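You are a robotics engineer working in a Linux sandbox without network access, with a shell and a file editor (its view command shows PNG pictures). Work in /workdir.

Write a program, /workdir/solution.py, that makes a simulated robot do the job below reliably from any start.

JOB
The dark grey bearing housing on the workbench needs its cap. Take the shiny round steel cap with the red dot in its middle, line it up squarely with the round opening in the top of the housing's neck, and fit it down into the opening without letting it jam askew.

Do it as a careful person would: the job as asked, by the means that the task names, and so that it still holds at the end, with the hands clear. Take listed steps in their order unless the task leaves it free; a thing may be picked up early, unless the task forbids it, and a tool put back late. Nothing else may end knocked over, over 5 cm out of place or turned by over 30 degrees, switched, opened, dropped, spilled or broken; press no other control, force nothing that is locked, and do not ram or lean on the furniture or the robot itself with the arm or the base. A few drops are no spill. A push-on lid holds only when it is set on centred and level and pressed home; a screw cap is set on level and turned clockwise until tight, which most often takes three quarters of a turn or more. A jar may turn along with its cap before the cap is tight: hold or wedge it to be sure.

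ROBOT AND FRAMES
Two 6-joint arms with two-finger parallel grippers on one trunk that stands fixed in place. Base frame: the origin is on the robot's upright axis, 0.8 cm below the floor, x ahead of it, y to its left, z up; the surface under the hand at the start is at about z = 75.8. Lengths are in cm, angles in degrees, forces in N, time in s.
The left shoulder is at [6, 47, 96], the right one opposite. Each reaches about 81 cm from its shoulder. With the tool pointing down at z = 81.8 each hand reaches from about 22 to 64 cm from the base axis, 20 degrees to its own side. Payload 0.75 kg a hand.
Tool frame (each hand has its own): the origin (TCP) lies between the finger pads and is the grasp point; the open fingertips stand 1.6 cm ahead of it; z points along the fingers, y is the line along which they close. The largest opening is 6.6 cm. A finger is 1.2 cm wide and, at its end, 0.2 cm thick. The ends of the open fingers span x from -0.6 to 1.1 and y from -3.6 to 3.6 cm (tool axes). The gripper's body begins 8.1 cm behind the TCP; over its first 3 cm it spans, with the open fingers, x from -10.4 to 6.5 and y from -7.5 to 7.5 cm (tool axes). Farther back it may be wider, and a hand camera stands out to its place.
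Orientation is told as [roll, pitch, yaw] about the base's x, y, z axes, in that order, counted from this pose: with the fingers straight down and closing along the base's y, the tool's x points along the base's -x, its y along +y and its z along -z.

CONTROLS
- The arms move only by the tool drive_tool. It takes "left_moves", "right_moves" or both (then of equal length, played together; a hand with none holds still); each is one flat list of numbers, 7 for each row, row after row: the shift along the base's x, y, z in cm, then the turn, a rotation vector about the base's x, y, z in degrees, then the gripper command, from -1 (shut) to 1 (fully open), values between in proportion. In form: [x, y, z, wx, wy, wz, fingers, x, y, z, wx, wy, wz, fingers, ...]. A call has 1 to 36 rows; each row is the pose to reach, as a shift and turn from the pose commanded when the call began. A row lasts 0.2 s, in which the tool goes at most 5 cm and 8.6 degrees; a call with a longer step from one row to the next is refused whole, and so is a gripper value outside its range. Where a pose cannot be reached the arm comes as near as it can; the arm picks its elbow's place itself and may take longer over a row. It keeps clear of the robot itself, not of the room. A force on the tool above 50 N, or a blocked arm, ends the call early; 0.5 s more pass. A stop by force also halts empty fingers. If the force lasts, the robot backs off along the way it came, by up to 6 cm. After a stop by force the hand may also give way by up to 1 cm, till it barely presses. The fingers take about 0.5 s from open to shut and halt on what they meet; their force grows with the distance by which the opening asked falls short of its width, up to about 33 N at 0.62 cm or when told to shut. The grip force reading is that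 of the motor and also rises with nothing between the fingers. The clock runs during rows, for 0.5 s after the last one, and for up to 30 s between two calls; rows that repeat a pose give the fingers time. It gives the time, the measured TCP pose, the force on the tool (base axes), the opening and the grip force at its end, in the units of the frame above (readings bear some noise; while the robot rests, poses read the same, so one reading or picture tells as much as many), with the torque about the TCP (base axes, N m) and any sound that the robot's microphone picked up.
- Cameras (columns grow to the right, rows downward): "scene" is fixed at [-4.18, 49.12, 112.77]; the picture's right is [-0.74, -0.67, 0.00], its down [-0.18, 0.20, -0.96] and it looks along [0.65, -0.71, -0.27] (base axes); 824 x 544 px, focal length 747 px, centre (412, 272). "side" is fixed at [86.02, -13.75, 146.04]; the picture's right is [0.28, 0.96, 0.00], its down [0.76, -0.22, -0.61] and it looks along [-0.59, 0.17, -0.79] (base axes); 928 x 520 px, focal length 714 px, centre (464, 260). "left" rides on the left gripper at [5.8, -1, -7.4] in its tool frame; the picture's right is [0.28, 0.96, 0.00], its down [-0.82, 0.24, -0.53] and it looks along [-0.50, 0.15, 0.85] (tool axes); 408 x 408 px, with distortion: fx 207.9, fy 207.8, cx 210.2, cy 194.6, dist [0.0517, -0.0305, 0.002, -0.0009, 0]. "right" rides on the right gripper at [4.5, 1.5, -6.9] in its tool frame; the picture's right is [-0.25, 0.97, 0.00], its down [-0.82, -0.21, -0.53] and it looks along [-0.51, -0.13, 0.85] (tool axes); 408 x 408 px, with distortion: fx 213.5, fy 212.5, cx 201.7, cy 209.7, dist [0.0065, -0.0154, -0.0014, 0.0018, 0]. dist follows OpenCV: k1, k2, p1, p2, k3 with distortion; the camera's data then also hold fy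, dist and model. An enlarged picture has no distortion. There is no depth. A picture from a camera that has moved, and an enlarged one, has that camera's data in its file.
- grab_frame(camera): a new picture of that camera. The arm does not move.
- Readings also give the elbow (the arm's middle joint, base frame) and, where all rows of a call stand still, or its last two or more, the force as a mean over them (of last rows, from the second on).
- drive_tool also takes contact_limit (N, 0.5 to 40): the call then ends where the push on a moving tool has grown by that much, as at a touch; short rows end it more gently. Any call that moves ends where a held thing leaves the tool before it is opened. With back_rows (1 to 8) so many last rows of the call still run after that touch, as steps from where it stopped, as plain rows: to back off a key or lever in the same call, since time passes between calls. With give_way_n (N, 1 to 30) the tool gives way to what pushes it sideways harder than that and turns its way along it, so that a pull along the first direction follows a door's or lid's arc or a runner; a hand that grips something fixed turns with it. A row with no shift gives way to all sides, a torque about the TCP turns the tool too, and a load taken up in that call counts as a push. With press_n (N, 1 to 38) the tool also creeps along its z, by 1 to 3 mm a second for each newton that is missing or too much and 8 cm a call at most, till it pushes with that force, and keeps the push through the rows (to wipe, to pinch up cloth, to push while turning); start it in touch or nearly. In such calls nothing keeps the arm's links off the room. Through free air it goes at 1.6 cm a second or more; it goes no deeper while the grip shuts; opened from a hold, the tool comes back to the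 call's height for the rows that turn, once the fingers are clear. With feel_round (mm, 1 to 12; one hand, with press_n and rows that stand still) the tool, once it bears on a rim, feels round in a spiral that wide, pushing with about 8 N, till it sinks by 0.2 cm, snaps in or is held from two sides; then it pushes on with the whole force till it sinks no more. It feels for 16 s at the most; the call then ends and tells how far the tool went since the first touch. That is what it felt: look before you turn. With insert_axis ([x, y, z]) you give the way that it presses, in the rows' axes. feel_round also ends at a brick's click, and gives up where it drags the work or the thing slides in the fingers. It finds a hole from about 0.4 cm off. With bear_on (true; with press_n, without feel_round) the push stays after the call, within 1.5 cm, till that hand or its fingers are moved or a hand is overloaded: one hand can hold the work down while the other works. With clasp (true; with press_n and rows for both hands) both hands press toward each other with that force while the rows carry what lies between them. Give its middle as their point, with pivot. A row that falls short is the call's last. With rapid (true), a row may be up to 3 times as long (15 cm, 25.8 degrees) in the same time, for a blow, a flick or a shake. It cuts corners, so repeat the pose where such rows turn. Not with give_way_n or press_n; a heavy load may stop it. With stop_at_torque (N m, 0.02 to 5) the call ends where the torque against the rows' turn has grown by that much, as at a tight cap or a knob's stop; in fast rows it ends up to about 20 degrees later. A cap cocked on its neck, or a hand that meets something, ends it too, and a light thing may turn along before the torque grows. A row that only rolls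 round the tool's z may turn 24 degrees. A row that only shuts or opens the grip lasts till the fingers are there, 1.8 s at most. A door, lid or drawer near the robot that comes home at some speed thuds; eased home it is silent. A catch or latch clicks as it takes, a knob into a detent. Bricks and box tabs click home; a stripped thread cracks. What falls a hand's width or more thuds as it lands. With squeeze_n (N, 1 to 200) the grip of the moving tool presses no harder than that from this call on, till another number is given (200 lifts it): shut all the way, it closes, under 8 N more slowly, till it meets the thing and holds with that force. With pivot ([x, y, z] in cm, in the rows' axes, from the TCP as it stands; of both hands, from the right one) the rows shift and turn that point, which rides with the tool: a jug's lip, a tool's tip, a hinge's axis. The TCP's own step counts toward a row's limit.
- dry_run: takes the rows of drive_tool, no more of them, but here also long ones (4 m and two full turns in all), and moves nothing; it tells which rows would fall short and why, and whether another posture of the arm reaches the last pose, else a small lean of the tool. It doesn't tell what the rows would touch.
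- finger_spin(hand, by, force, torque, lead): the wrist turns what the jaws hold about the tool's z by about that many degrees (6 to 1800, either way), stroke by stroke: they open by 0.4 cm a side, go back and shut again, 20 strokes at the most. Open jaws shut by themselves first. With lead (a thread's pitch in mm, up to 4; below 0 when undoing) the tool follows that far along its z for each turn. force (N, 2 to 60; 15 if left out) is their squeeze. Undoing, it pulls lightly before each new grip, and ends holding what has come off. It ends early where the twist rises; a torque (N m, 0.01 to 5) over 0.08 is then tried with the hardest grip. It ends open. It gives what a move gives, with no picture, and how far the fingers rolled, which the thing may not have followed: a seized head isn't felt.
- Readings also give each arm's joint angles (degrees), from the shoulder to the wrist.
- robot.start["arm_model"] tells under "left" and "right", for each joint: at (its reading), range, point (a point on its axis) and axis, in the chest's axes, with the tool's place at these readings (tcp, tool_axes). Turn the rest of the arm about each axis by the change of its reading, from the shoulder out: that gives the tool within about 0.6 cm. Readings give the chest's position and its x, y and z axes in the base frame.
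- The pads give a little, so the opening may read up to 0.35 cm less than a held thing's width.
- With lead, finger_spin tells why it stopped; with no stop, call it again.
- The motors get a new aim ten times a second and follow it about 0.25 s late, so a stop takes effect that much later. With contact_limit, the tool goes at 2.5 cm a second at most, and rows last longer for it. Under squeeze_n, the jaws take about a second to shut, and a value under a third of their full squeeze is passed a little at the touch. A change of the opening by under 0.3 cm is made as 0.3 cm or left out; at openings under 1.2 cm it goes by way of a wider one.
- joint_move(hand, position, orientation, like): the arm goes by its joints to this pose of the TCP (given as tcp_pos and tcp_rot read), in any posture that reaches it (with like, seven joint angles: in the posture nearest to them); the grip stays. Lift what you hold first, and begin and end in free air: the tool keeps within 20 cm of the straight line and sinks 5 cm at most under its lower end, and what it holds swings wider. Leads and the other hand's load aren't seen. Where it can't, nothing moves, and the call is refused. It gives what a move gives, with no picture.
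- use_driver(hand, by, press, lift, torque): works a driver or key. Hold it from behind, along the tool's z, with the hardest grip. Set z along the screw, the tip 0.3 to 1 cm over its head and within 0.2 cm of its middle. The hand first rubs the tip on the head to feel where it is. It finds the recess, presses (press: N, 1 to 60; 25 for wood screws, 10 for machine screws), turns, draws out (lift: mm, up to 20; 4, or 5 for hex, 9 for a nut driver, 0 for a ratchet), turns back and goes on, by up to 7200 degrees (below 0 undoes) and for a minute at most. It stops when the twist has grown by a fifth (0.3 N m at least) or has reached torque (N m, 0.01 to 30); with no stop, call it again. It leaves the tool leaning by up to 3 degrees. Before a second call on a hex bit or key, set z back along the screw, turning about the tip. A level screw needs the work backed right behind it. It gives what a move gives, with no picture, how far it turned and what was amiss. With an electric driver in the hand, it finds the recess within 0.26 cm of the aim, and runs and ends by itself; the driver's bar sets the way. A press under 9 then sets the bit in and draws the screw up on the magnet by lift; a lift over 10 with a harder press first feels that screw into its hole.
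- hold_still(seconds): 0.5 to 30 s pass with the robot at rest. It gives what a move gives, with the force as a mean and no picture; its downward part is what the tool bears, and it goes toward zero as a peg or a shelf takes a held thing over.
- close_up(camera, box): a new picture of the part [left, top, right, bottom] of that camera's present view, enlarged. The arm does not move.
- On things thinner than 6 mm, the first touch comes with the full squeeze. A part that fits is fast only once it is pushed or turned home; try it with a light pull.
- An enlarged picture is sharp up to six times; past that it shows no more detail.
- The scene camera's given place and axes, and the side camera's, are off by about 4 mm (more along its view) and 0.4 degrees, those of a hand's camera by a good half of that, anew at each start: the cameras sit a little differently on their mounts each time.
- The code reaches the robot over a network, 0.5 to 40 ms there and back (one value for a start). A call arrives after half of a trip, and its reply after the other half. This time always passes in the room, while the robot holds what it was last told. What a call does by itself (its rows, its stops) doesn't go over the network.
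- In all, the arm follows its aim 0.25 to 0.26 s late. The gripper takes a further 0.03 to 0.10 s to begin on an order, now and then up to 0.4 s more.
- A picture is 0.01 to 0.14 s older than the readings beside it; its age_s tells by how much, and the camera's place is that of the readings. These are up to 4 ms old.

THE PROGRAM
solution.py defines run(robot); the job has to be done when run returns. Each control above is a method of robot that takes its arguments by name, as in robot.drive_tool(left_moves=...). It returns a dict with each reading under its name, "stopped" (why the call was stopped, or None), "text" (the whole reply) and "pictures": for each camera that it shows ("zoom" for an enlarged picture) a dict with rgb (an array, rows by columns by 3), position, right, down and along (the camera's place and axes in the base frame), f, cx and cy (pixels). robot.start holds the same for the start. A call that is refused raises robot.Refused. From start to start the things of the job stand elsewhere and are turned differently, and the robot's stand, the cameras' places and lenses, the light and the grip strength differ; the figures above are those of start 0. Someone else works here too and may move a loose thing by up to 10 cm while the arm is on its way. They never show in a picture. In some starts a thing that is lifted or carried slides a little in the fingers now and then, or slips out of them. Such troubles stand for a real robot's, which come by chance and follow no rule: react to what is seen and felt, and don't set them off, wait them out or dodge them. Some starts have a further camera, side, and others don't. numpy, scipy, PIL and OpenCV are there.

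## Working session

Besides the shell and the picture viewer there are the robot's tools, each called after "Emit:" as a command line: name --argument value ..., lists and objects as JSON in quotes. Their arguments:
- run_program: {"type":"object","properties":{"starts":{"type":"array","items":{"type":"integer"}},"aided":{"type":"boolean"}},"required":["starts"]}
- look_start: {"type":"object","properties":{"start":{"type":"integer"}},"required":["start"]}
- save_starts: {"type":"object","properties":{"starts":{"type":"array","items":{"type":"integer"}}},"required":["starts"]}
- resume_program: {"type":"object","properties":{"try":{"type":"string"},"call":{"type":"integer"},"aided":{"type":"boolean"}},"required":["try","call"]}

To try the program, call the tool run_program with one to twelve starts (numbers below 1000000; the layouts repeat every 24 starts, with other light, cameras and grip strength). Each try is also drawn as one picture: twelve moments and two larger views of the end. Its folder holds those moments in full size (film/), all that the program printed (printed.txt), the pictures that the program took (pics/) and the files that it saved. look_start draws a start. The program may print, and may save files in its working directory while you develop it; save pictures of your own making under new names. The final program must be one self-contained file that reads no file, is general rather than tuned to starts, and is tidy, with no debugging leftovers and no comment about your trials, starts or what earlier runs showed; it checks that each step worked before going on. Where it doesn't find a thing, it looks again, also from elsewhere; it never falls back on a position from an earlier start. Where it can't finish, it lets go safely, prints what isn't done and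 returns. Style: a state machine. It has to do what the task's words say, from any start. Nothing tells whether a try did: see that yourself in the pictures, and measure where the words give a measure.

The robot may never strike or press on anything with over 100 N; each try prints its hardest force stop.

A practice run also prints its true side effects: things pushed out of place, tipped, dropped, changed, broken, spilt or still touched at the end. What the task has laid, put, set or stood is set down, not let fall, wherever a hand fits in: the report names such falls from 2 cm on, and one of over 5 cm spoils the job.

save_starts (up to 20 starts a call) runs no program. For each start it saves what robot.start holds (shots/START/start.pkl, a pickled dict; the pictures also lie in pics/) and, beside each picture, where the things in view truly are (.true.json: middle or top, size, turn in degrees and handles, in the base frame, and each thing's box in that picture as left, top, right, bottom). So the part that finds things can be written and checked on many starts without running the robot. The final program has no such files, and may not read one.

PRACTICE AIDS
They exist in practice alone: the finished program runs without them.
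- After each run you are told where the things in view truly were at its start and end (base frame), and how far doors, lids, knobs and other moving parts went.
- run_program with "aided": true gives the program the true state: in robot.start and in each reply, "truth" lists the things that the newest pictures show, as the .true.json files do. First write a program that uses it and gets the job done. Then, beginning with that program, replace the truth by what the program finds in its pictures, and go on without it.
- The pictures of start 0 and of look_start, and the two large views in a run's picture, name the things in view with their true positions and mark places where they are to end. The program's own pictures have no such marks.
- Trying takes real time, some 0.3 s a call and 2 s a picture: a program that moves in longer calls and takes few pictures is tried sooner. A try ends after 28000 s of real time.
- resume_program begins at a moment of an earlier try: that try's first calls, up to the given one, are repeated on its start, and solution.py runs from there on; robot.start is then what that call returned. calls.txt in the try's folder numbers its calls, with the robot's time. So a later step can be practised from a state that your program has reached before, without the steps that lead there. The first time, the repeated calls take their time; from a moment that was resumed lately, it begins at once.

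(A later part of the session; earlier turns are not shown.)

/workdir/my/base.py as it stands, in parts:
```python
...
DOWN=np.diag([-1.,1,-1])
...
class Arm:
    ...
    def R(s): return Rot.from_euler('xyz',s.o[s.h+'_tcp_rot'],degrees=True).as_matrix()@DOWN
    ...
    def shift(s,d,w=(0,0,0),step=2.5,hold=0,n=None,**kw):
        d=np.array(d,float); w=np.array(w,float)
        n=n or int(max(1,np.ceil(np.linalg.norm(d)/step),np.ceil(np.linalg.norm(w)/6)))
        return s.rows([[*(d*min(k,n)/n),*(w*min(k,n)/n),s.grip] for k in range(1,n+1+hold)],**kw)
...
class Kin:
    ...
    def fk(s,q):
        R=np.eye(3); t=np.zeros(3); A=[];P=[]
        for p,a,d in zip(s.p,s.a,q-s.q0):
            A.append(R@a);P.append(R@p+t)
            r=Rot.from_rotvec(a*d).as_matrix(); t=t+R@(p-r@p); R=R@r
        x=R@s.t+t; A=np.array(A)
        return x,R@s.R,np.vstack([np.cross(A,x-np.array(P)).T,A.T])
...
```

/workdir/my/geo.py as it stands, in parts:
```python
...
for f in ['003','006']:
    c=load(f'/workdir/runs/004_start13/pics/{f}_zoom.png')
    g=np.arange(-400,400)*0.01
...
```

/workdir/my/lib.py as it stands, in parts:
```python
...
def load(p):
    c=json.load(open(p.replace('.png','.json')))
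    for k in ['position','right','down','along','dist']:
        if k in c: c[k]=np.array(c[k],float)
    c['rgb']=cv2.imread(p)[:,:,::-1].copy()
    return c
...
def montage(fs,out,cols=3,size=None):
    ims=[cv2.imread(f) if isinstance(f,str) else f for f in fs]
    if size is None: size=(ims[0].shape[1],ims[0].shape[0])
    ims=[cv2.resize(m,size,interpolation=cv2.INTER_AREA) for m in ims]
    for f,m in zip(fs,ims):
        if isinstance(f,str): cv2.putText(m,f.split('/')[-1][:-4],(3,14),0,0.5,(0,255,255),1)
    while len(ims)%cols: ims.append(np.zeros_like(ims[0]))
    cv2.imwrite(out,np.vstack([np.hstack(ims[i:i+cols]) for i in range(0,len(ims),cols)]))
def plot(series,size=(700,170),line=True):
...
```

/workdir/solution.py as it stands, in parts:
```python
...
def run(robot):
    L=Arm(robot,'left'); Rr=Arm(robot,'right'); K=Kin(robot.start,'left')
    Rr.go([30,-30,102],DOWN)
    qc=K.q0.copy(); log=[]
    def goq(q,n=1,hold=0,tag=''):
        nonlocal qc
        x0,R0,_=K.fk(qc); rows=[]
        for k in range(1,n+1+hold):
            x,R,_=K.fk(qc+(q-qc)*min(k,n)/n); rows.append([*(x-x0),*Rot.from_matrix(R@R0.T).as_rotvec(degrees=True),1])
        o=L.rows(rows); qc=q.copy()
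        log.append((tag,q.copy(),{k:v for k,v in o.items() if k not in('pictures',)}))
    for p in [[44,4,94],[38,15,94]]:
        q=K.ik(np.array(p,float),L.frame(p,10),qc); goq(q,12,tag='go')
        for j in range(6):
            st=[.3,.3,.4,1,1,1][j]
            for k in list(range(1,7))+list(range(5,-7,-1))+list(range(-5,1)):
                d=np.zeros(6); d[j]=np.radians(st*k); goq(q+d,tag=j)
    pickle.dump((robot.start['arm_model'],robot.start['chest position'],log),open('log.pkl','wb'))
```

View /workdir/my/a.jpg

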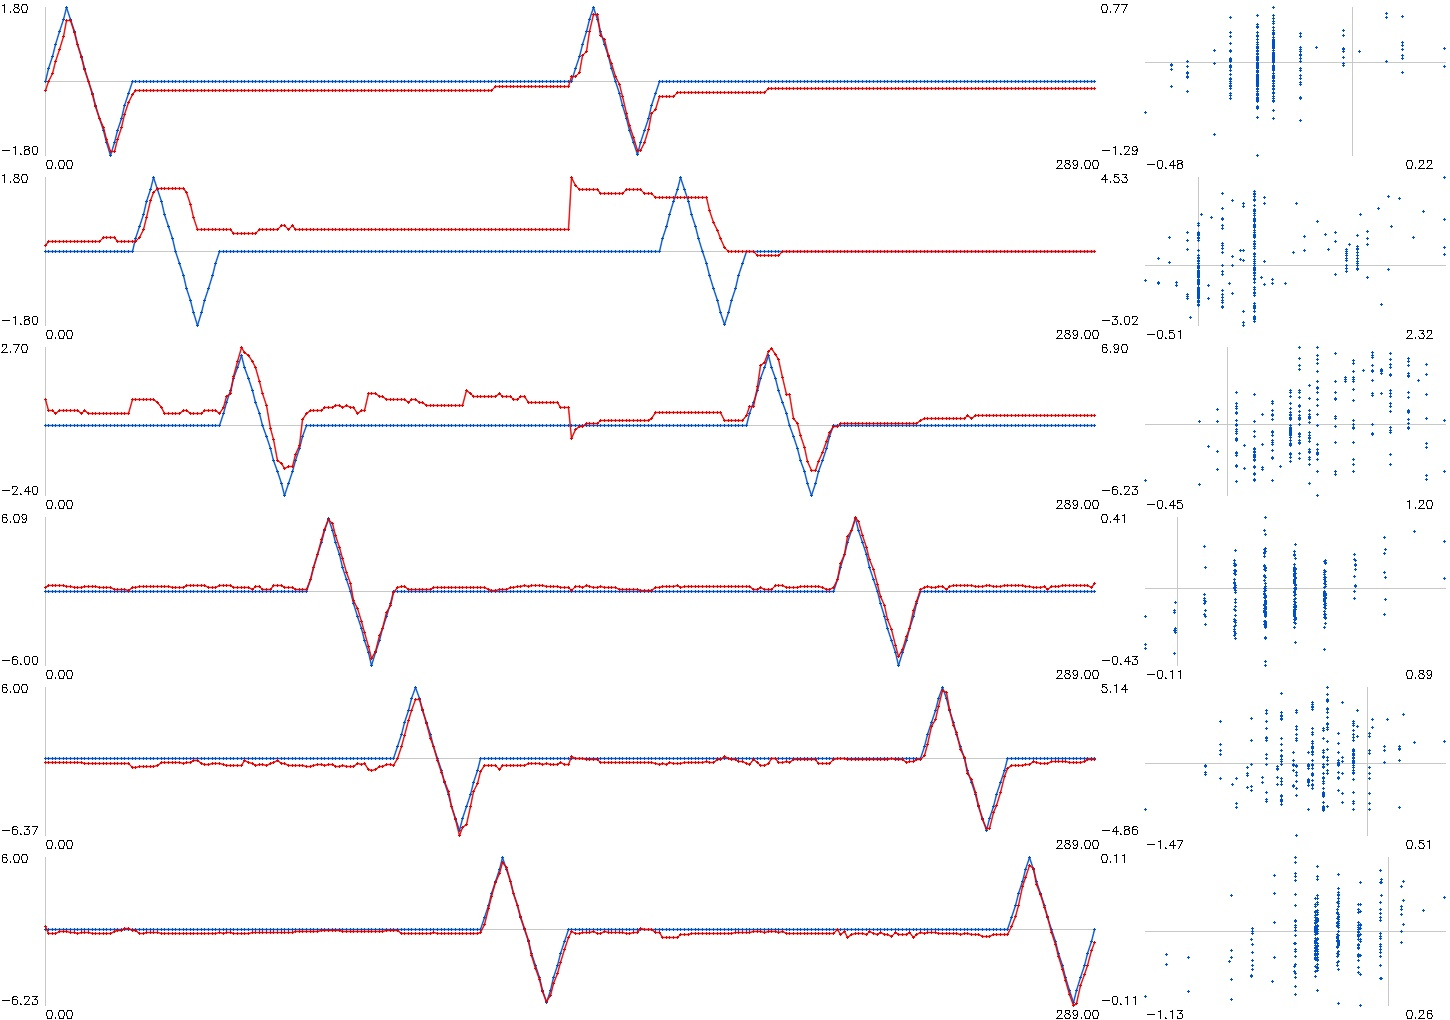

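```bash
cd /workdir/my; cat > t3.py <<'EOF'
from base import *
import sys
m,c,log=pickle.load(open(sys.argv[1],'rb'))
K=Kin({'arm_model':m,'chest position':c},'left')
for i,(tag,q,o) in enumerate(log):
    qr=np.radians(o['left_joint angles'])[K.J]
    if 145<=i<160 or 194<=i<212 or 121<=i<131:
        print(i,tag,np.degrees(qr-q),o['left_tcp_pos']-K.fk(q)[0],o['left_ft_force'],o['left_wrist_torque'])
EOF
python3 t3.py ../runs/008_start10/log.pkl
```

```text
121 5 [-0.22  0.52  1.    0.29 -0.57 -0.54] [-0.08  0.24 -1.04] [-12.3, 13.6, -6.2] [-0.23, -0.38, -0.05]
122 5 [-0.22  0.52  1.    0.19 -0.57 -0.24] [-0.06  0.25 -1.04] [-9.5, 11.0, -4.3] [-0.14, 0.07, -0.01]
123 5 [-0.22  0.52  1.    0.09 -0.57 -0.24] [-0.04  0.28 -1.05] [1.9, -0.7, 0.6] [0.12, 0.26, -0.01]
124 5 [-0.12  0.52  1.    0.09 -0.57 -0.14] [-0.05  0.27 -1.04] [-4.0, 6.6, -2.1] [0.03, 0.12, 0.02]
125 5 [-0.12  0.52  1.1   0.19 -0.87 -0.34] [-0.05  0.18 -1.03] [11.4, -12.5, 4.8] [0.39, 0.24, -0.03]
126 5 [-0.12  0.52  1.    0.19 -0.57 -0.44] [-0.1   0.23 -1.04] [-12.1, 12.8, -5.6] [-0.24, -0.36, -0.04]
127 5 [-0.12  0.52  1.    0.19 -0.57  0.16] [-0.1   0.2  -1.05] [-10.6, 10.8, -3.2] [0.0, -0.09, 0.04]
128 5 [-0.12  0.52  1.    0.29 -0.57 -0.04] [-0.11  0.19 -1.05] [-10.1, 12.1, -2.9] [0.03, -0.13, 0.05]
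129 5 [-0.12  0.52  0.9   0.29 -0.57 -0.04] [-0.1   0.16 -1.01] [-11.1, 13.8, -4.5] [-0.11, -0.24, 0.01]
130 5 [-0.12  0.52  0.9   0.39 -0.57 -0.04] [-0.12  0.15 -1.01] [-10.5, 11.5, -3.5] [0.03, -0.13, 0.09]
145 go [ 0.12  1.79 -0.45  0.09  0.21 -0.13] [-0.06 -0.14 -1.16] [11.9, -12.9, 0.2] [0.23, 0.4, 0.02]
146 0 [-0.18  1.59 -0.15  0.39  0.01 -0.33] [ 0.01  0.07 -1.14] [11.7, -13.4, 0.9] [0.35, 0.2, 0.02]
147 0 [-0.38  1.49 -0.05  0.39  0.01 -0.33] [ 0.1   0.15 -1.14] [7.5, -7.4, -2.8] [-0.1, 0.02, 0.08]
148 0 [-0.28  1.49 -0.05  0.29  0.01 -0.23] [ 0.13  0.15 -1.16] [10.6, -9.5, -0.9] [-0.03, 0.12, 0.03]
149 0 [-0.48  1.49  0.05  0.49 -0.09 -0.23] [ 0.13  0.18 -1.17] [13.7, -11.9, 0.1] [0.39, 0.25, -0.01]
150 0 [-0.28  1.49  0.05  0.39 -0.09 -0.23] [ 0.07  0.16 -1.17] [10.0, -10.0, -1.9] [-0.1, 0.08, 0.02]
151 0 [-0.18  1.49  0.05  0.29 -0.09 -0.13] [ 0.02  0.14 -1.19] [10.0, -9.0, -1.3] [-0.06, 0.12, 0.05]
152 0 [ 0.12  1.49  0.05  0.29 -0.09 -0.33] [-0.15 -0.02 -1.19] [6.6, -8.0, -2.3] [-0.07, 0.02, 0.07]
153 0 [-0.08  1.39  0.15  0.39 -0.29 -0.33] [-0.11 -0.03 -1.19] [12.3, -13.3, -0.3] [0.42, 0.23, -0.07]
154 0 [ 0.12  1.39  0.15  0.29 -0.29 -0.13] [-0.19 -0.06 -1.2 ] [9.4, -10.4, -1.7] [-0.04, 0.12, 0.02]
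155 0 [ 0.02  1.39  0.15  0.29 -0.29 -0.23] [-0.15 -0.06 -1.19] [7.4, -8.3, -2.4] [-0.04, 0.06, 0.07]
156 0 [ 0.12  1.39  0.15  0.29 -0.29 -0.23] [-0.16 -0.05 -1.18] [7.1, -7.9, -2.3] [-0.07, 0.12, 0.03]
157 0 [ 0.12  1.39  0.15  0.29 -0.29 -0.23] [-0.17 -0.07 -1.17] [7.2, -9.4, -2.0] [-0.03, 0.04, 0.04]
158 0 [ 0.22  1.39  0.15  0.19 -0.29 -0.23] [-0.18 -0.11 -1.19] [8.0, -8.6, -2.6] [-0.05, 0.07, 0.0]
159 0 [ 0.22  1.39  0.15  0.19 -0.29 -0.23] [-0.17 -0.1  -1.18] [7.3, -7.1, -2.1] [-0.08, 0.06, 0.02]
194 2 [-0.28 -0.01  0.25  0.39 -0.49 -0.23] [ 0.07  0.04 -0.07] [1.7, -1.9, 3.5] [0.03, 0.13, 0.04]
195 2 [-0.28 -0.01 -0.15  0.19 -0.09 -0.13] [0.15 0.04 0.14] [-1.6, 1.5, 0.0] [-0.26, -0.27, -0.01]
196 2 [-0.28 -0.11  0.15  0.19 -0.29 -0.13] [ 0.09  0.12 -0.04] [5.5, -4.1, 4.1] [0.27, 0.34, 0.0]
197 2 [-0.28 -0.11  0.45  0.29 -0.59 -0.13] [ 0.04  0.11 -0.18] [4.3, -3.4, 3.3] [0.19, 0.07, -0.05]
198 2 [-0.28 -0.11  0.15  0.19 -0.59 -0.23] [ 0.19 -0.01  0.01] [3.9, -3.1, 2.6] [-0.32, -0.2, 0.05]
199 2 [-0.18 -0.11  0.15  0.19 -0.39 -0.13] [ 0.12  0.05 -0.  ] [4.7, -2.8, 3.2] [-0.1, -0.05, -0.04]
200 2 [-0.18 -0.11  0.65  0.19  0.01 -0.13] [-0.18  0.33 -0.27] [-6.8, 8.1, -2.6] [-0.07, -0.19, 0.02]
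201 2 [-0.18 -0.11  0.85  0.49  0.01 -0.13] [-0.31  0.34 -0.4 ] [-5.0, 5.2, -0.6] [0.35, 0.15, 0.02]
202 2 [-0.18 -0.11  1.05  0.49 -0.29 -0.23] [-0.31  0.34 -0.48] [-6.2, 6.8, -2.1] [0.28, 0.38, 0.01]
203 2 [-0.18 -0.01  0.85  0.49 -0.29 -0.13] [-0.25  0.28 -0.4 ] [-8.5, 9.1, -5.0] [-0.36, -0.25, 0.02]
204 2 [-0.18 -0.01  0.65  0.29 -0.19 -0.33] [-0.17  0.27 -0.3 ] [-7.3, 8.9, -3.1] [-0.35, -0.19, 0.03]
205 2 [-0.18 -0.01  1.05  0.29 -0.29 -0.33] [-0.3   0.4  -0.51] [-7.2, 6.6, -2.1] [0.31, 0.19, -0.02]
206 2 [-0.18 -0.01  0.65  0.29 -0.09 -0.33] [-0.19  0.25 -0.32] [-8.4, 7.6, -3.0] [-0.03, -0.17, -0.02]
207 2 [-0.18 -0.01  0.85  0.29 -0.09 -0.33] [-0.24  0.34 -0.43] [-8.9, 9.2, -2.7] [0.22, 0.03, -0.02]
208 2 [-0.18 -0.01  0.85  0.39 -0.09 -0.33] [-0.23  0.34 -0.42] [-8.6, 8.6, -3.1] [0.08, -0.05, -0.04]
209 2 [-0.18 -0.01  0.85  0.39 -0.09 -0.33] [-0.24  0.33 -0.45] [-10.0, 7.6, -3.1] [0.12, -0.01, 0.0]
210 2 [-0.18 -0.01  0.75  0.39 -0.09 -0.33] [-0.22  0.3  -0.43] [-9.8, 8.9, -3.3] [0.02, -0.12, 0.01]
211 2 [-0.18 -0.01  0.85  0.39 -0.09 -0.33] [-0.28  0.32 -0.46] [-9.1, 8.5, -4.0] [0.13, -0.03, -0.03]
```

```bash
cd /workdir; cat my/base.py > solution.py; cat >> solution.py <<'EOF'
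def run(robot):
    L=Arm(robot,'left')
    def say(t):
        o=L.o; print(t,*o['left_tcp_pos'],'|',*o['left_ft_force'],'|',*o['left_wrist_torque'],'|',*o['right_ft_force'])
    for k in range(4): L.o=robot.hold_still(seconds=.7); say('hold')
    for k in range(5): L.shift([0,0,0]); say('zero')
    for k in range(6): L.shift([0,0,0.002*(-1)**k]); say('tiny')
    for k in range(6): L.shift([0,0,0.05*(-1)**k]); say('.05')
    for k in range(6): L.shift([0,0,0.05*(-1)**k],hold=8); say('.05h')
    for k in range(6): L.shift([0,0,0],L.R[:,2]*(-1)**k,hold=8); say('rollh')
EOF
```

```text
(no output)
```

Emit:
resume_program --try "008_start10" --call 125

```text
start 10: the program ran to its end; ended at 142 s after 33 calls; force stops 0; side effects: none; picture: runs/009_start10/film.png
truly, at the start (base frame, cm): steel cap middle [44.4, 3.1, 76.0], turned 94.0 degrees; bearing housing bore top [41.2, 22.1, 77.0], turned 90.0 degrees; bearing housing middle [41.2, 22.1, 79.0], turned 90.0 degrees; combination pliers middle [54.0, 20.6, 76.1], turned 87.0 degrees; combination pliers handle middle [55.8, 20.6, 76.1], turned to 0.0 degrees (shut 0.0, open 32.0); bent washer middle [60.7, 41.0, 75.6], turned 146.0 degrees; steel hammer middle [55.0, 47.5, 76.9], turned 87.0 degrees; bent washer's raised half middle [61.8, 40.2, 75.6], turned to 0.0 degrees (shut 0.0, open 30.0); tied copper hank middle [67.1, 9.4, 76.8], turned 105.0 degrees; tied copper hank middle [67.0, 31.6, 76.4], turned 114.0 degrees; copper scrap tray middle [72.6, 3.2, 78.4], turned 95.0 degrees; long screwdriver middle [57.0, -28.1, 76.4], turned 116.0 degrees
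truly, at the end (base frame, cm): steel cap middle [44.4, 3.1, 76.0], turned 94.0 degrees; bearing housing bore top [41.2, 22.1, 77.0], turned 90.0 degrees; bearing housing middle [41.2, 22.1, 79.0], turned 90.0 degrees; combination pliers middle [54.0, 20.6, 76.1], turned 87.0 degrees; combination pliers handle middle [55.8, 20.6, 76.1], turned to 0.0 degrees (shut 0.0, open 32.0); tied copper hank middle [67.1, 9.4, 76.8], turned 105.0 degrees; copper scrap tray middle [72.6, 3.2, 78.4], turned 95.0 degrees; tied copper hank middle [77.2, -4.1, 76.8], turned 170.0 degrees; tied copper hank middle [67.0, 31.6, 76.4], turned 114.0 degrees; long screwdriver middle [57.0, -28.1, 76.4], turned 116.0 degrees; long steel drift middle [84.7, 2.3, 81.8], turned 95.0 degrees; bent washer's raised half middle [61.8, 40.2, 75.6], turned to 0.0 degrees (shut 0.0, open 30.0); bent washer middle [60.7, 41.0, 75.6], turned 146.0 degrees
truly, parts that move: combination pliers handle turns from 0 (shut) to 32 (open) degrees: 0 at the start, 0 to 0 on the way, 0 at the end; bent washer's raised half turns from 0 (shut) to 30 (open) degrees: 0 at the start, 0 to 0 on the way, 0 at the end
hold 43.98 4.29 92.97 | 1.5 -0.9 0.5 | 0.14 0.25 -0.01 | 10.4 8.9 4.4
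hold 43.98 4.29 92.97 | 1.9 -1.2 -0.8 | 0.13 0.22 0.0 | 9.7 8.7 4.1
hold 43.98 4.29 92.98 | 1.2 -1.3 0.7 | 0.08 0.29 -0.02 | 9.6 8.4 4.4
hold 43.98 4.29 92.98 | 2.2 -1.0 0.1 | 0.13 0.24 -0.06 | 9.9 7.9 3.9
zero 43.98 4.29 92.98 | 0.8 -0.7 0.9 | 0.14 0.27 0.0 | 10.2 8.3 4.6
zero 43.98 4.29 92.98 | 1.6 -1.3 0.5 | 0.15 0.25 -0.01 | 10.8 7.5 4.1
zero 43.98 4.29 92.98 | 1.5 -0.9 0.4 | 0.14 0.28 -0.06 | 9.8 8.0 3.6
zero 43.98 4.29 92.98 | 2.0 -0.1 0.3 | 0.12 0.24 -0.06 | 9.1 8.2 4.6
zero 43.98 4.29 92.98 | 1.6 -0.3 1.0 | 0.08 0.27 -0.05 | 10.4 8.0 5.2
tiny 43.98 4.29 92.98 | 0.5 -0.8 0.3 | 0.15 0.26 0.01 | 10.0 8.4 4.9
tiny 43.98 4.29 92.98 | 2.3 -0.7 -0.2 | 0.13 0.27 -0.07 | 9.3 7.9 5.4
tiny 43.98 4.29 92.98 | 1.2 -1.0 1.6 | 0.11 0.27 -0.04 | 10.4 8.4 5.1
tiny 43.98 4.29 92.98 | 1.1 -1.4 0.0 | 0.11 0.26 -0.05 | 10.2 8.4 5.3
tiny 43.98 4.29 92.98 | 1.4 -0.5 0.6 | 0.1 0.25 -0.01 | 9.5 8.2 5.0
tiny 43.98 4.29 92.98 | 1.8 -0.7 -0.1 | 0.12 0.27 -0.03 | 10.3 8.1 5.0
.05 43.98 4.29 92.98 | 1.4 -0.8 0.5 | 0.16 0.29 -0.02 | 9.0 8.5 4.2
.05 43.98 4.29 92.98 | 1.6 -0.6 0.9 | 0.13 0.26 -0.01 | 10.5 7.9 5.1
.05 43.98 4.29 92.98 | 1.9 -1.1 2.2 | 0.14 0.27 -0.05 | 9.7 8.7 4.8
.05 43.99 4.25 93.01 | -13.1 15.5 -5.8 | -0.2 -0.07 -0.02 | 10.0 7.7 3.4
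.05 43.98 4.24 93.01 | -12.4 14.4 -5.9 | -0.34 -0.14 -0.07 | 10.2 7.5 4.4
.05 43.98 4.24 93.01 | -12.6 13.7 -5.2 | -0.33 -0.13 -0.02 | 9.2 8.8 4.3
.05h 43.97 4.24 93.01 | -5.0 7.6 -1.9 | -0.14 -0.01 0.01 | 9.3 7.9 3.6
.05h 43.97 4.24 93.01 | -5.7 5.1 -1.5 | -0.12 -0.02 -0.02 | 7.8 6.1 3.4
.05h 43.97 4.24 93.01 | -5.5 6.5 -2.9 | -0.14 -0.01 -0.03 | 8.2 6.4 3.1
.05h 43.97 4.24 93.01 | -5.4 5.9 -2.6 | -0.15 -0.02 0.0 | 8.8 6.3 3.7
.05h 43.98 4.24 93.01 | -8.7 10.5 -4.5 | -0.39 -0.2 -0.02 | 7.7 7.0 3.8
.05h 43.97 4.24 93.02 | -4.4 5.4 -1.9 | -0.14 0.0 -0.01 | 7.9 6.5 3.1
rollh 43.97 4.23 93.02 | -6.0 6.8 -3.2 | 0.1 -0.04 0.03 | 6.6 6.2 3.3
rollh 43.97 4.24 93.01 | 1.2 -1.8 1.5 | 0.12 0.24 -0.07 | 7.5 6.5 3.7
rollh 43.97 4.23 93.02 | -5.7 5.6 -1.7 | 0.07 -0.03 0.01 | 8.4 6.1 3.4
rollh 43.95 4.22 93.02 | -5.5 7.0 -2.4 | 0.0 0.13 -0.03 | 8.1 6.0 3.3
rollh 43.95 4.21 93.02 | -5.7 6.3 -2.5 | 0.15 -0.02 0.0 | 8.0 7.1 4.2
rollh 43.94 4.19 93.03 | 1.8 -1.2 1.6 | 0.13 0.24 -0.02 | 8.4 6.8 2.8
```

```bash
cd /workdir; cp runs/008_start10/solution.py solution.py; python3 - <<'EOF'
s=open('solution.py').read()
s=s.replace("[[44,4,94],[38,15,94]]","[[42,8,94]]").replace("range(6):\n            st=[.3,.3,.4,1,1,1][j]","range(5):\n            st=[.04,.1,.08,.08,.08,1][j]").replace("list(range(1,7))+list(range(5,-7,-1))+list(range(-5,1))","list(range(1,25))+list(range(23,-21,-1))+list(range(-19,1))")
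open('solution.py','w').write(s)
EOF
cat > my/t4.py <<'EOF'
from base import *
import sys,cv2; from lib import plot
m,c,log=pickle.load(open(sys.argv[1],'rb'))
K=Kin({'arm_model':m,'chest position':c},'left')
Q=[];C=[]
for tag,q,o in log:
    qr=np.radians(o['left_joint angles'])[K.J]
    R=Rot.from_euler('xyz',o['left_tcp_rot'],degrees=True).as_matrix()@DOWN
    x,B,J=K.fk(qr)
    Q.append(o['left_tcp_pos']); C.append(K.fk(q)[0])
Q=np.array(Q);C=np.array(C); tags=np.array([str(l[0]) for l in log]); J=K.fk(log[0][1])[2][:3]
rows=[]
for j in range(5):
    i=np.where(tags==str(j))[0]; u=J[:,j]/np.linalg.norm(J[:,j]); d=Q[i]-Q[i[0]-1]
    rows.append(plot([(i,(C[i]-C[0])@u),(i,d@u),(i,np.linalg.norm(d-np.outer(d@u,u),axis=1))],(1100,190)))
cv2.imwrite('a.jpg',np.vstack(rows))
EOF
```

```text
(no output)
```

Emit:
run_program --starts '[4]' --aided true

```text
start 4: the program ran to its end; ended at 321 s after 442 calls; force stops 0; side effects: none; picture: runs/010_start4/film.png
truly, at the start (base frame, cm): steel cap middle [40.9, -1.8, 76.0], turned 82.0 degrees; bearing housing bore top [40.2, 16.8, 76.9], turned 84.0 degrees; bearing housing middle [40.2, 16.8, 79.0], turned 84.0 degrees; bent washer middle [51.6, 32.1, 75.6], turned 128.0 degrees; bent washer's raised half middle [52.5, 31.0, 75.6], turned to 0.0 degrees (shut 0.0, open 30.0); combination pliers middle [53.3, 10.4, 76.1], turned 91.0 degrees; combination pliers handle middle [55.1, 10.5, 76.1], turned to 0.0 degrees (shut 0.0, open 32.0); tied copper hank middle [61.1, 24.9, 76.6], turned 98.0 degrees; steel hammer middle [57.1, 43.8, 76.8], turned 125.0 degrees
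truly, at the end (base frame, cm): steel cap middle [40.9, -1.8, 76.0], turned 82.0 degrees; bearing housing middle [40.2, 16.8, 79.0], turned 84.0 degrees; combination pliers middle [53.3, 10.4, 76.1], turned 91.0 degrees; combination pliers handle middle [55.1, 10.5, 76.1], turned to 0.0 degrees (shut 0.0, open 32.0); tied copper hank middle [64.1, 2.1, 76.9], turned 97.0 degrees; tied copper hank middle [61.1, 24.9, 76.6], turned 98.0 degrees; bent washer's raised half middle [52.5, 31.0, 75.6], turned to 0.0 degrees (shut 0.0, open 30.0); bent washer middle [51.6, 32.1, 75.6], turned 128.0 degrees; copper scrap tray middle [68.5, -5.1, 78.2], turned 87.0 degrees; long screwdriver middle [48.0, -33.2, 76.4], turned 119.0 degrees; scrap scale tare button middle [60.2, -38.7, 77.3], slid to -0.0 (shut 0.0, open 0.2); tied copper hank middle [71.8, -13.2, 76.9], turned 162.0 degrees
truly, parts that move: bent washer's raised half turns from 0 (shut) to 30 (open) degrees: 0 at the start, 0 to 0 on the way, 0 at the end; combination pliers handle turns from 0 (shut) to 32 (open) degrees: 0 at the start, 0 to 0 on the way, 0 at the end; scrap scale tare button slides from 0 (shut) to 2 (open) mm: -0 at the start, -0 to -0 on the way, -0 at the end
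```

```bash
cd /workdir/my; python3 t4.py ../runs/010_start4/log.pkl
```

```text
(no output)
```

View /workdir/my/a.jpg

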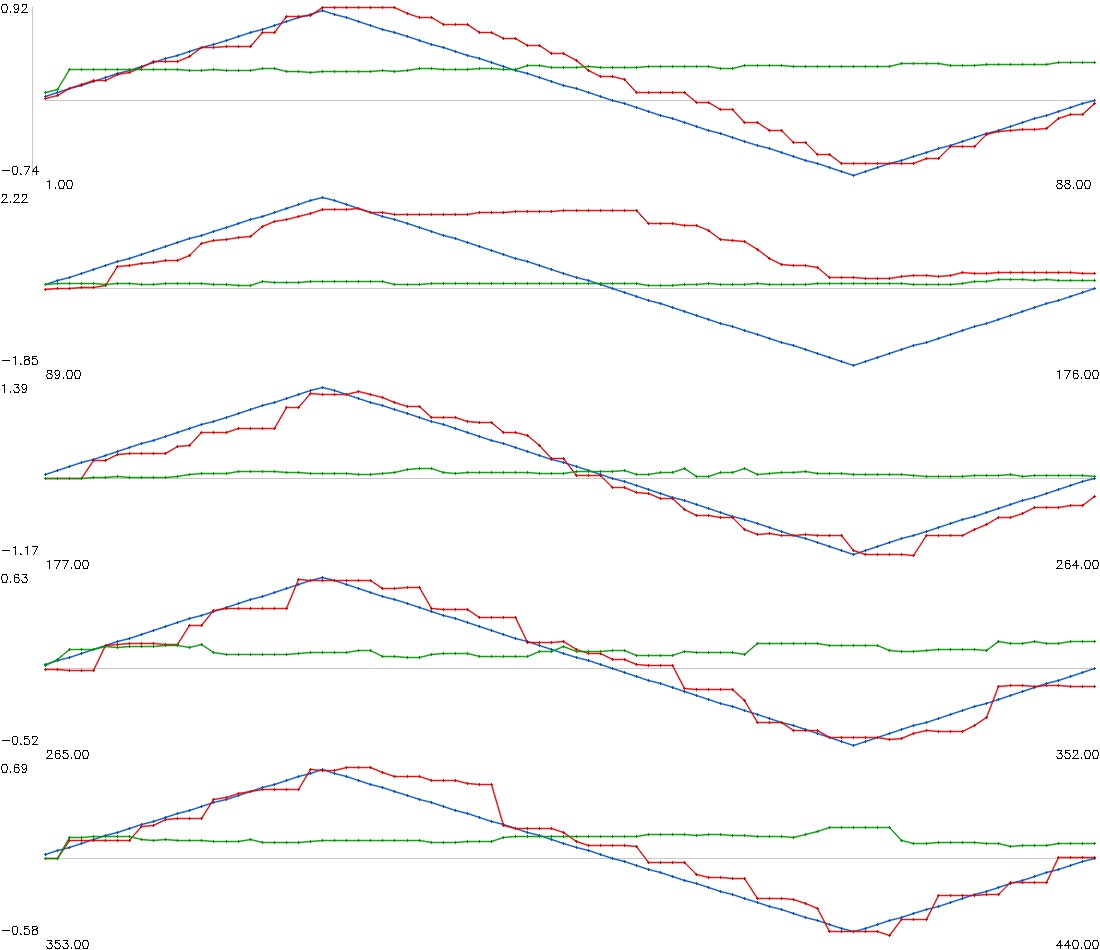

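```bash
mkdir -p /workdir/src; cd /workdir/src; cat > a_head.py <<'EOF'
"""Fit the steel cap into the bore of the bearing housing.

Both parts are bodies of revolution, so their poses are found by fitting their
circular edges in the pictures. Near the work, the hand's camera sees the
fingertips, the cap and the bore at once, and the arm is steered by what lies
between them, not by its own readings. Lengths are in cm.
"""
import itertools
from dataclasses import dataclass

import cv2
import numpy as np
from scipy import ndimage
from scipy.spatial.transform import Rotation

UP = np.array([0.0, 0.0, 1.0])
TOOL_DOWN = np.diag([-1.0, 1.0, -1.0])
BENCH_ABOUT = 75.8          # rough bench height, to begin a search with


# ---------------------------------------------------------------- geometry

def unit(v):
    return v / (np.linalg.norm(v, axis=-1, keepdims=True) + 1e-12)


def turn(rotvec):
    return Rotation.from_rotvec(rotvec).as_matrix()


def rotvec_of(matrix):
    return Rotation.from_matrix(matrix).as_rotvec()


def swing(a, b):
    """The shortest rotation vector that takes direction a to direction b."""
    cross = np.cross(a, b)
    return unit(cross) * np.arctan2(np.linalg.norm(cross), a @ b)


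def degrees_between(a, b):
    return float(np.degrees(np.linalg.norm(swing(a, b))))


def across(axis):
    """Two unit vectors square to the axis and to each other."""
    first = unit(np.cross(axis, [0.0, 1.0, 0.0] if abs(axis[1]) < 0.9 else UP))
    return first, np.cross(axis, first)


def flat_distance(a, b):
    return np.linalg.norm((np.asarray(a) - np.asarray(b))[..., :2], axis=-1)


@dataclass
class Pose:
    """A round part: the middle of its top, its axis, and how well it was seen."""
    top: np.ndarray
    axis: np.ndarray
    support: float = 0.0

    def moved(self, rotation, origin_from, origin_to):
        return Pose(origin_to + rotation @ (self.top - origin_from), rotation @ self.axis, self.support)

    def polar(self, points):
        """Distance from the axis and height above the top."""
        offset = points - self.top
        height = offset @ self.axis
        return np.sqrt(np.maximum((offset ** 2).sum(-1) - height ** 2, 0.0)), height


EOF
cat > b_view.py <<'EOF'
# ---------------------------------------------------------------- pictures

class View:
    """A picture with its camera."""

    def __init__(self, picture):
        self.rgb = np.asarray(picture["rgb"], np.float32)[..., :3]
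        self.size = np.array(self.rgb.shape[1::-1])
        self.eye = np.array(picture["position"], float)
        self.axes = Rotation.from_matrix([picture["right"], picture["down"], picture["along"]]).as_matrix()
        self.focal = np.array([picture["f"], picture.get("fy", picture["f"])], float)
        self.middle = np.array([picture["cx"], picture["cy"]], float) - 0.5
        self.dist = np.array(picture.get("dist", np.zeros(5)), float)
        self._smooth = {}

    def depth(self, points):
        return (points - self.eye) @ self.axes[2]

    def pixels_per_cm(self, point):
        return self.focal[0] / max(self.depth(point), 1.0)

    def project(self, points):
        local = (points - self.eye) @ self.axes.T
        xy = local[..., :2] / np.maximum(local[..., 2:], 0.05)
        if self.dist.any():
            k1, k2, p1, p2, k3 = self.dist
            x, y = np.moveaxis(np.clip(xy, -3.0, 3.0), -1, 0)
            r2 = np.minimum(x * x + y * y, 2.5)
            gain = 1 + r2 * (k1 + r2 * (k2 + r2 * k3))
            xy = np.stack([x * gain + 2 * p1 * x * y + p2 * (r2 + 2 * x * x),
                           y * gain + 2 * p2 * x * y + p1 * (r2 + 2 * y * y)], -1)
        return xy * self.focal + self.middle

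    def ray(self, pixel):
        """Direction of a pixel of an enlarged (undistorted) picture, at unit depth."""
        return np.append((np.asarray(pixel) - self.middle) / self.focal, 1.0) @ self.axes

    def shows(self, pixels, margin=2.0):
        return ((pixels >= margin) & (pixels <= self.size - 1 - margin)).all(-1)

    def smooth(self, sigma):
        """The blurred picture on a scale that evens out contrast between dark and bright."""
        sigma = round(2 * sigma) / 2
        if sigma not in self._smooth:
            self._smooth[sigma] = cv2.GaussianBlur(np.log(self.rgb + 60.0), (0, 0), sigma)
        return self._smooth[sigma]

    def warmth(self):
        """Red over green: near zero on steel and grey paint, high on wood and on the dot."""
        rgb = cv2.GaussianBlur(self.rgb, (0, 0), 0.7)
        return (rgb[..., 0] - rgb[..., 1]) / (rgb[..., 0] + rgb[..., 1] + 30.0)


def sample(image, pixels):
    """Bilinear values of the image at an array of pixels of shape (rows, columns, 2)."""
    return cv2.remap(image, pixels.astype(np.float32), None, cv2.INTER_LINEAR, borderMode=cv2.BORDER_REPLICATE)


def outline_in(view, points, tangents):
    """Pixels of edge points, and the edges' normals in the picture."""
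    pixels = view.project(points)
    along = unit(view.project(points + 0.01 * tangents) - pixels)
    return pixels, np.stack([along[..., 1], -along[..., 0]], -1)


def nearest_edges(view, pixels, normals, reach, polarity=0):
    """For each pixel, the signed distance along its normal to the likeliest edge, and a weight."""
    sigma = max(1.0, reach / 5)
    steps = np.linspace(-reach - 1, reach + 1, 2 * int(min(2 * reach, 14)) + 5)
    step = steps[1] - steps[0]
    line = pixels[:, None] + steps[None, :, None] * normals[:, None]
    side = 1.5 * sigma * np.stack([-normals[:, 1], normals[:, 0]], -1)[:, None]
    lanes = [sample(view.smooth(sigma), line + k * side) for k in (-1, 0, 1)]
    slope = np.gradient(sum(lanes) / 3, step, axis=1) * sigma
    strength = np.maximum(polarity * slope.sum(-1), 0) / 3 ** 0.5 if polarity else np.linalg.norm(slope, axis=-1)
    skew = np.linalg.norm(lanes[2] - lanes[0], axis=-1)[:, 1:-1] / 3
    before, peak, after = strength[:, :-2], strength[:, 1:-1], strength[:, 2:]
    is_edge = (peak >= before) & (peak > after) & (peak > 0.012) & (peak > 2 * skew)
    offset = steps[1:-1] + 0.5 * step * (before - after) / np.minimum(before - 2 * peak + after, -1e-9) * is_edge
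    weight = is_edge * peak / (peak + 0.03)
    best = np.argmax(weight * np.exp(-(offset / reach) ** 2), axis=1)
    rows = np.arange(len(pixels))
    return offset[rows, best], weight[rows, best]


def robust_step(design, offset, weight, scale, prior, prior_offset):
    """Least squares for design @ x = offset without the outliers, held by prior * (x - prior_offset) = 0."""
    x = np.zeros(design.shape[1])
    for spread in (2 * scale, scale, scale):
        w = weight / (1 + ((offset - design @ x) / spread) ** 2) ** 2 / scale ** 2
        x = np.linalg.solve(design.T @ (design * w[:, None]) + np.diag(prior ** 2),
                            design.T @ (w * offset) + prior ** 2 * prior_offset)
    return x


def edge_gradients(view, points, pixels, normals):
    """How far each edge moves along its normal, in pixels, per cm that its point moves."""
    return np.stack([((view.project(points + 0.01 * e) - pixels) * normals).sum(-1) for e in np.eye(3)], -1) / 0.01


EOF
cat > c_part.py <<'EOF'
# ---------------------------------------------------------------- round parts

class RoundPart:
    """A body of revolution: circular edges (radius, height) and solid rings (inner, outer, low, high)."""

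    def __init__(self, circles, rings, chamfer):
        self.circles = np.array(circles, float)
        self.rings = np.array(rings, float)
        self.chamfer = chamfer

    def blocks(self, pose, points, eye, grow=-0.02):
        """Which points the part hides from the eye."""
        way = np.concatenate([np.arange(0.06, 1.0, 0.1), np.arange(1.0, 12.0, 0.3)])
        radius, height = pose.polar(points[:, None] + way[None, :, None] * unit(eye - points)[:, None])
        blocked = np.zeros(len(points), bool)
        for inner, outer, low, high in self.rings:
            wall = np.minimum(radius - inner, outer - radius) + grow
            face = np.minimum(height - low, high - height) + grow
            blocked |= ((wall > 0) & (face > 0) & (wall + face > self.chamfer)).any(1)
        return blocked

    def edges(self, pose, eye, count=72):
        """Points on the edges that face the eye, their tangents and their circles' numbers."""
        first, second = across(pose.axis)
        angle = (np.arange(count)[:, None] + 0.5) * 2 * np.pi / count
        spoke = np.cos(angle) * first + np.sin(angle) * second
        points = np.concatenate([pose.top + r * spoke + h * pose.axis for r, h in self.circles])
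        tangents = np.tile(np.cross(pose.axis, spoke), (len(self.circles), 1))
        seen = ~self.blocks(pose, points, eye)
        return points[seen], tangents[seen], np.repeat(np.arange(len(self.circles)), count)[seen]

    def _measure(self, view, pose, reach, hidden):
        points, tangents, _ = self.edges(pose, view.eye, 71)
        pixels, normals = outline_in(view, points, tangents)
        keep = view.shows(pixels) & ~hidden(points)
        if keep.sum() < 40:
            return None
        points, pixels, normals = points[keep], pixels[keep], normals[keep]
        return (points, pixels, normals) + nearest_edges(view, pixels, normals, reach)

    def fit(self, view, guess, reaches, hidden, tilt_doubt):
        """Pull the edges onto the picture's, searching less far (cm) in each round."""
        pose = Pose(guess.top, guess.axis)
        for reach_cm in reaches:
            reach = max(2.0, reach_cm * view.pixels_per_cm(pose.top))
            found = self._measure(view, pose, reach, hidden)
            if found is None:
                return pose
            points, pixels, normals, offset, weight = found
            by_shift = edge_gradients(view, points, pixels, normals)
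            hinges = np.array(across(pose.axis))
            design = np.hstack([by_shift, np.cross(points - pose.top, by_shift) @ hinges.T])
            prior = np.array([0.5] * 3 + [4 / np.radians(tilt_doubt)] * 2)
            back = np.append(np.zeros(3), hinges @ swing(pose.axis, guess.axis))
            step = robust_step(design, offset, weight, reach / 2.5, prior, back)
            pose = Pose(pose.top + step[:3], turn(step[3:] @ hinges) @ pose.axis)
        slack = max(0.7, 0.022 * view.pixels_per_cm(pose.top))
        found = self._measure(view, pose, 2 * slack, hidden)
        if found is not None:
            offset, weight = found[3:]
            pose.support = float(np.mean(np.minimum(2 * weight, 1) * np.exp(-0.5 * (offset / slack) ** 2)))
        return pose


EOF
cat > ../my/cal1.py <<'EOF'
exec(''.join(open('/workdir/src/'+f).read() for f in ['a_head.py','b_view.py','c_part.py']))
from lib import load,montage
np.set_printoptions(precision=3,suppress=True,linewidth=200)
c=.12
H=RoundPart([(2.1,-c),(2.1+c,0),(2.7-c,0),(2.7,-c),(2.7,-1.2+c),(4.3-c,-1.2),(4.3,-1.2-c),(4.3,-2+c),(5-c,-2),(5,-2-c),(5,-5.6+c),(7-c,-5.6),(7,-5.6-c)],
  [(2.1,2.7,-1.2,0),(2.1,4.3,-2,-1.2),(2.1,5,-5.6,-2),(-1,7,-7.2,-5.6)],c)
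C=RoundPart([(.4,.04),(2-c,0),(2,-c),(2,-1.2+c)],[(-1,2,-1.2,0)],c)
none=lambda p:np.zeros(len(p),bool)
def draw(v,items,k=1.5,gain=1):
    m=cv2.resize((255*(v.rgb[...,::-1]/255)**.7).astype(np.uint8),None,fx=k,fy=k,interpolation=cv2.INTER_CUBIC)
    for part,pose in items:
        for p in v.project(part.edges(pose,v.eye)[0]):
            cv2.circle(m,tuple(int(x) for x in ((p+.5)*k-.5)*16),12,(0,255,0),-1,cv2.LINE_AA,4)
    return m
def multi(part,v,top,reach,sp,n=12):
    rs=np.random.RandomState(0)
    return max([part.fit(v,Pose(np.array(top)+rs.randn(3)*sp*(i>0),UP),reach,none,6) for i in range(n)],key=lambda p:p.support)
HS=[('004_start13',n,[44.7,10.8,81.9]) for n in (2,3,5,6)]+[('005_start10',n,[41.2,22.1,82.6]) for n in (6,10,67)]+[('007_start10',n,[41.2,22.1,82.6]) for n in (76,82,84)]
CS=[('004_start13',n,[44.5,-7.2,75.9]) for n in (1,4)]+[('005_start10',n,[44.8,3.7,76.6]) for n in (14,19,23,39,57)]
if __name__=='__main__':
    ims=[];out={'H':[],'C':[]}
    for key,part,S in [('H',H,HS),('C',C,CS)]:
      for r,n,top in S:
        f=f'../runs/{r}/pics/{n:03d}_zoom.png'; v=View(load(f))
        p=multi(part,v,top,[.8,.8,.5,.5,.3,.2,.12,.08,.05],.5); print(r,n,p.top-top,p.axis,round(p.support,2))
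        out[key].append((f,p.top,p.axis))
        if v.size[0]==408: ims.append(draw(v,[(part,p)]))
    import pickle; pickle.dump(out,open('cal1.pkl','wb'))
    montage([ims[i] for i in (1,3,8)],'a.jpg',3,(540,540))
EOF
cd ../my; time python3 cal1.py; python3 - <<'EOF'
import json,glob,collections
S=collections.defaultdict(set)
for f in glob.glob('/workdir/shots/*/pics/*.true.json'):
    for t in json.load(open(f))['things']:
        if 'size' in t: S[t['name']].add(tuple(t['size']))
for k,v in S.items(): print(k,len(v),sorted(v)[0],sorted(v)[-1])
EOF
```

```text
004_start13 2 [-0.104 -0.18   0.321] [ 0.003 -0.006  1.   ] 0.66
004_start13 3 [-0.122 -0.179  0.316] [ 0.003 -0.005  1.   ] 0.74
004_start13 5 [ 0.153 -0.164 -0.034] [0.001 0.001 1.   ] 0.66
004_start13 6 [ 0.123 -0.097 -0.098] [0.001 0.    1.   ] 0.71
005_start10 6 [-0.255  0.661 -0.202] [ 0.022 -0.035  0.999] 0.56
005_start10 10 [-0.134  0.48  -0.187] [ 0.023 -0.036  0.999] 0.62
005_start10 67 [-0.169  0.493 -0.213] [ 0.024 -0.036  0.999] 0.51
007_start10 76 [-0.06   0.35  -0.138] [ 0.02  -0.032  0.999] 0.62
007_start10 82 [-0.027  0.722  0.066] [ 0.059 -0.059  0.996] 0.42
007_start10 84 [ 0.025  0.116 -0.189] [-0.001 -0.001  1.   ] 0.71
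004_start13 1 [-0.07  -0.097  0.307] [ 0.002 -0.007  1.   ] 0.83
004_start13 4 [ 0.145 -0.273  0.178] [0.    0.002 1.   ] 0.91
005_start10 14 [-0.104  0.098 -1.301] [-0.009 -0.016  1.   ] 0.56
005_start10 19 [-0.361  0.099 -0.146] [ 0.009 -0.033  0.999] 0.79
005_start10 23 [ 0.572 -0.621 -1.606] [ 0.008 -0.048  0.999] 0.48
005_start10 39 [-0.263 -0.212 -0.18 ] [ 0.005 -0.035  0.999] 0.86
005_start10 57 [-0.273 -0.191 -0.182] [ 0.006 -0.033  0.999] 0.86
steel cap 1 (4.0, 4.0, 1.2) (4.0, 4.0, 1.2)
bearing housing 1 (15.0, 16.7, 7.2) (15.0, 16.7, 7.2)
combination pliers 1 (17.8, 4.2, 1.4) (17.8, 4.2, 1.4)
steel hammer 17 (25.5, 10.9, 3.5) (29.5, 12.6, 4.0)
bent washer 1 (1.4, 3.0, 0.4) (1.4, 3.0, 0.4)
tied copper hank 13 (13.0, 8.5, 2.1) (14.9, 9.7, 2.1)
bearing housing bore 1 (4.2, 4.2) (4.2, 4.2)
long screwdriver 1 (31.7, 2.7, 2.7) (31.7, 2.7, 2.7)
copper scrap tray 9 (31.8, 25.5, 5.3) (35.8, 25.6, 5.3)
long steel drift 1 (49.4, 1.0, 1.0) (49.4, 1.0, 1.0)
scrap scale 1 (17.0, 22.0, 1.8) (17.0, 22.0, 1.8)
real	0m9.647s
user	0m9.465s
sys	0m0.250s
```

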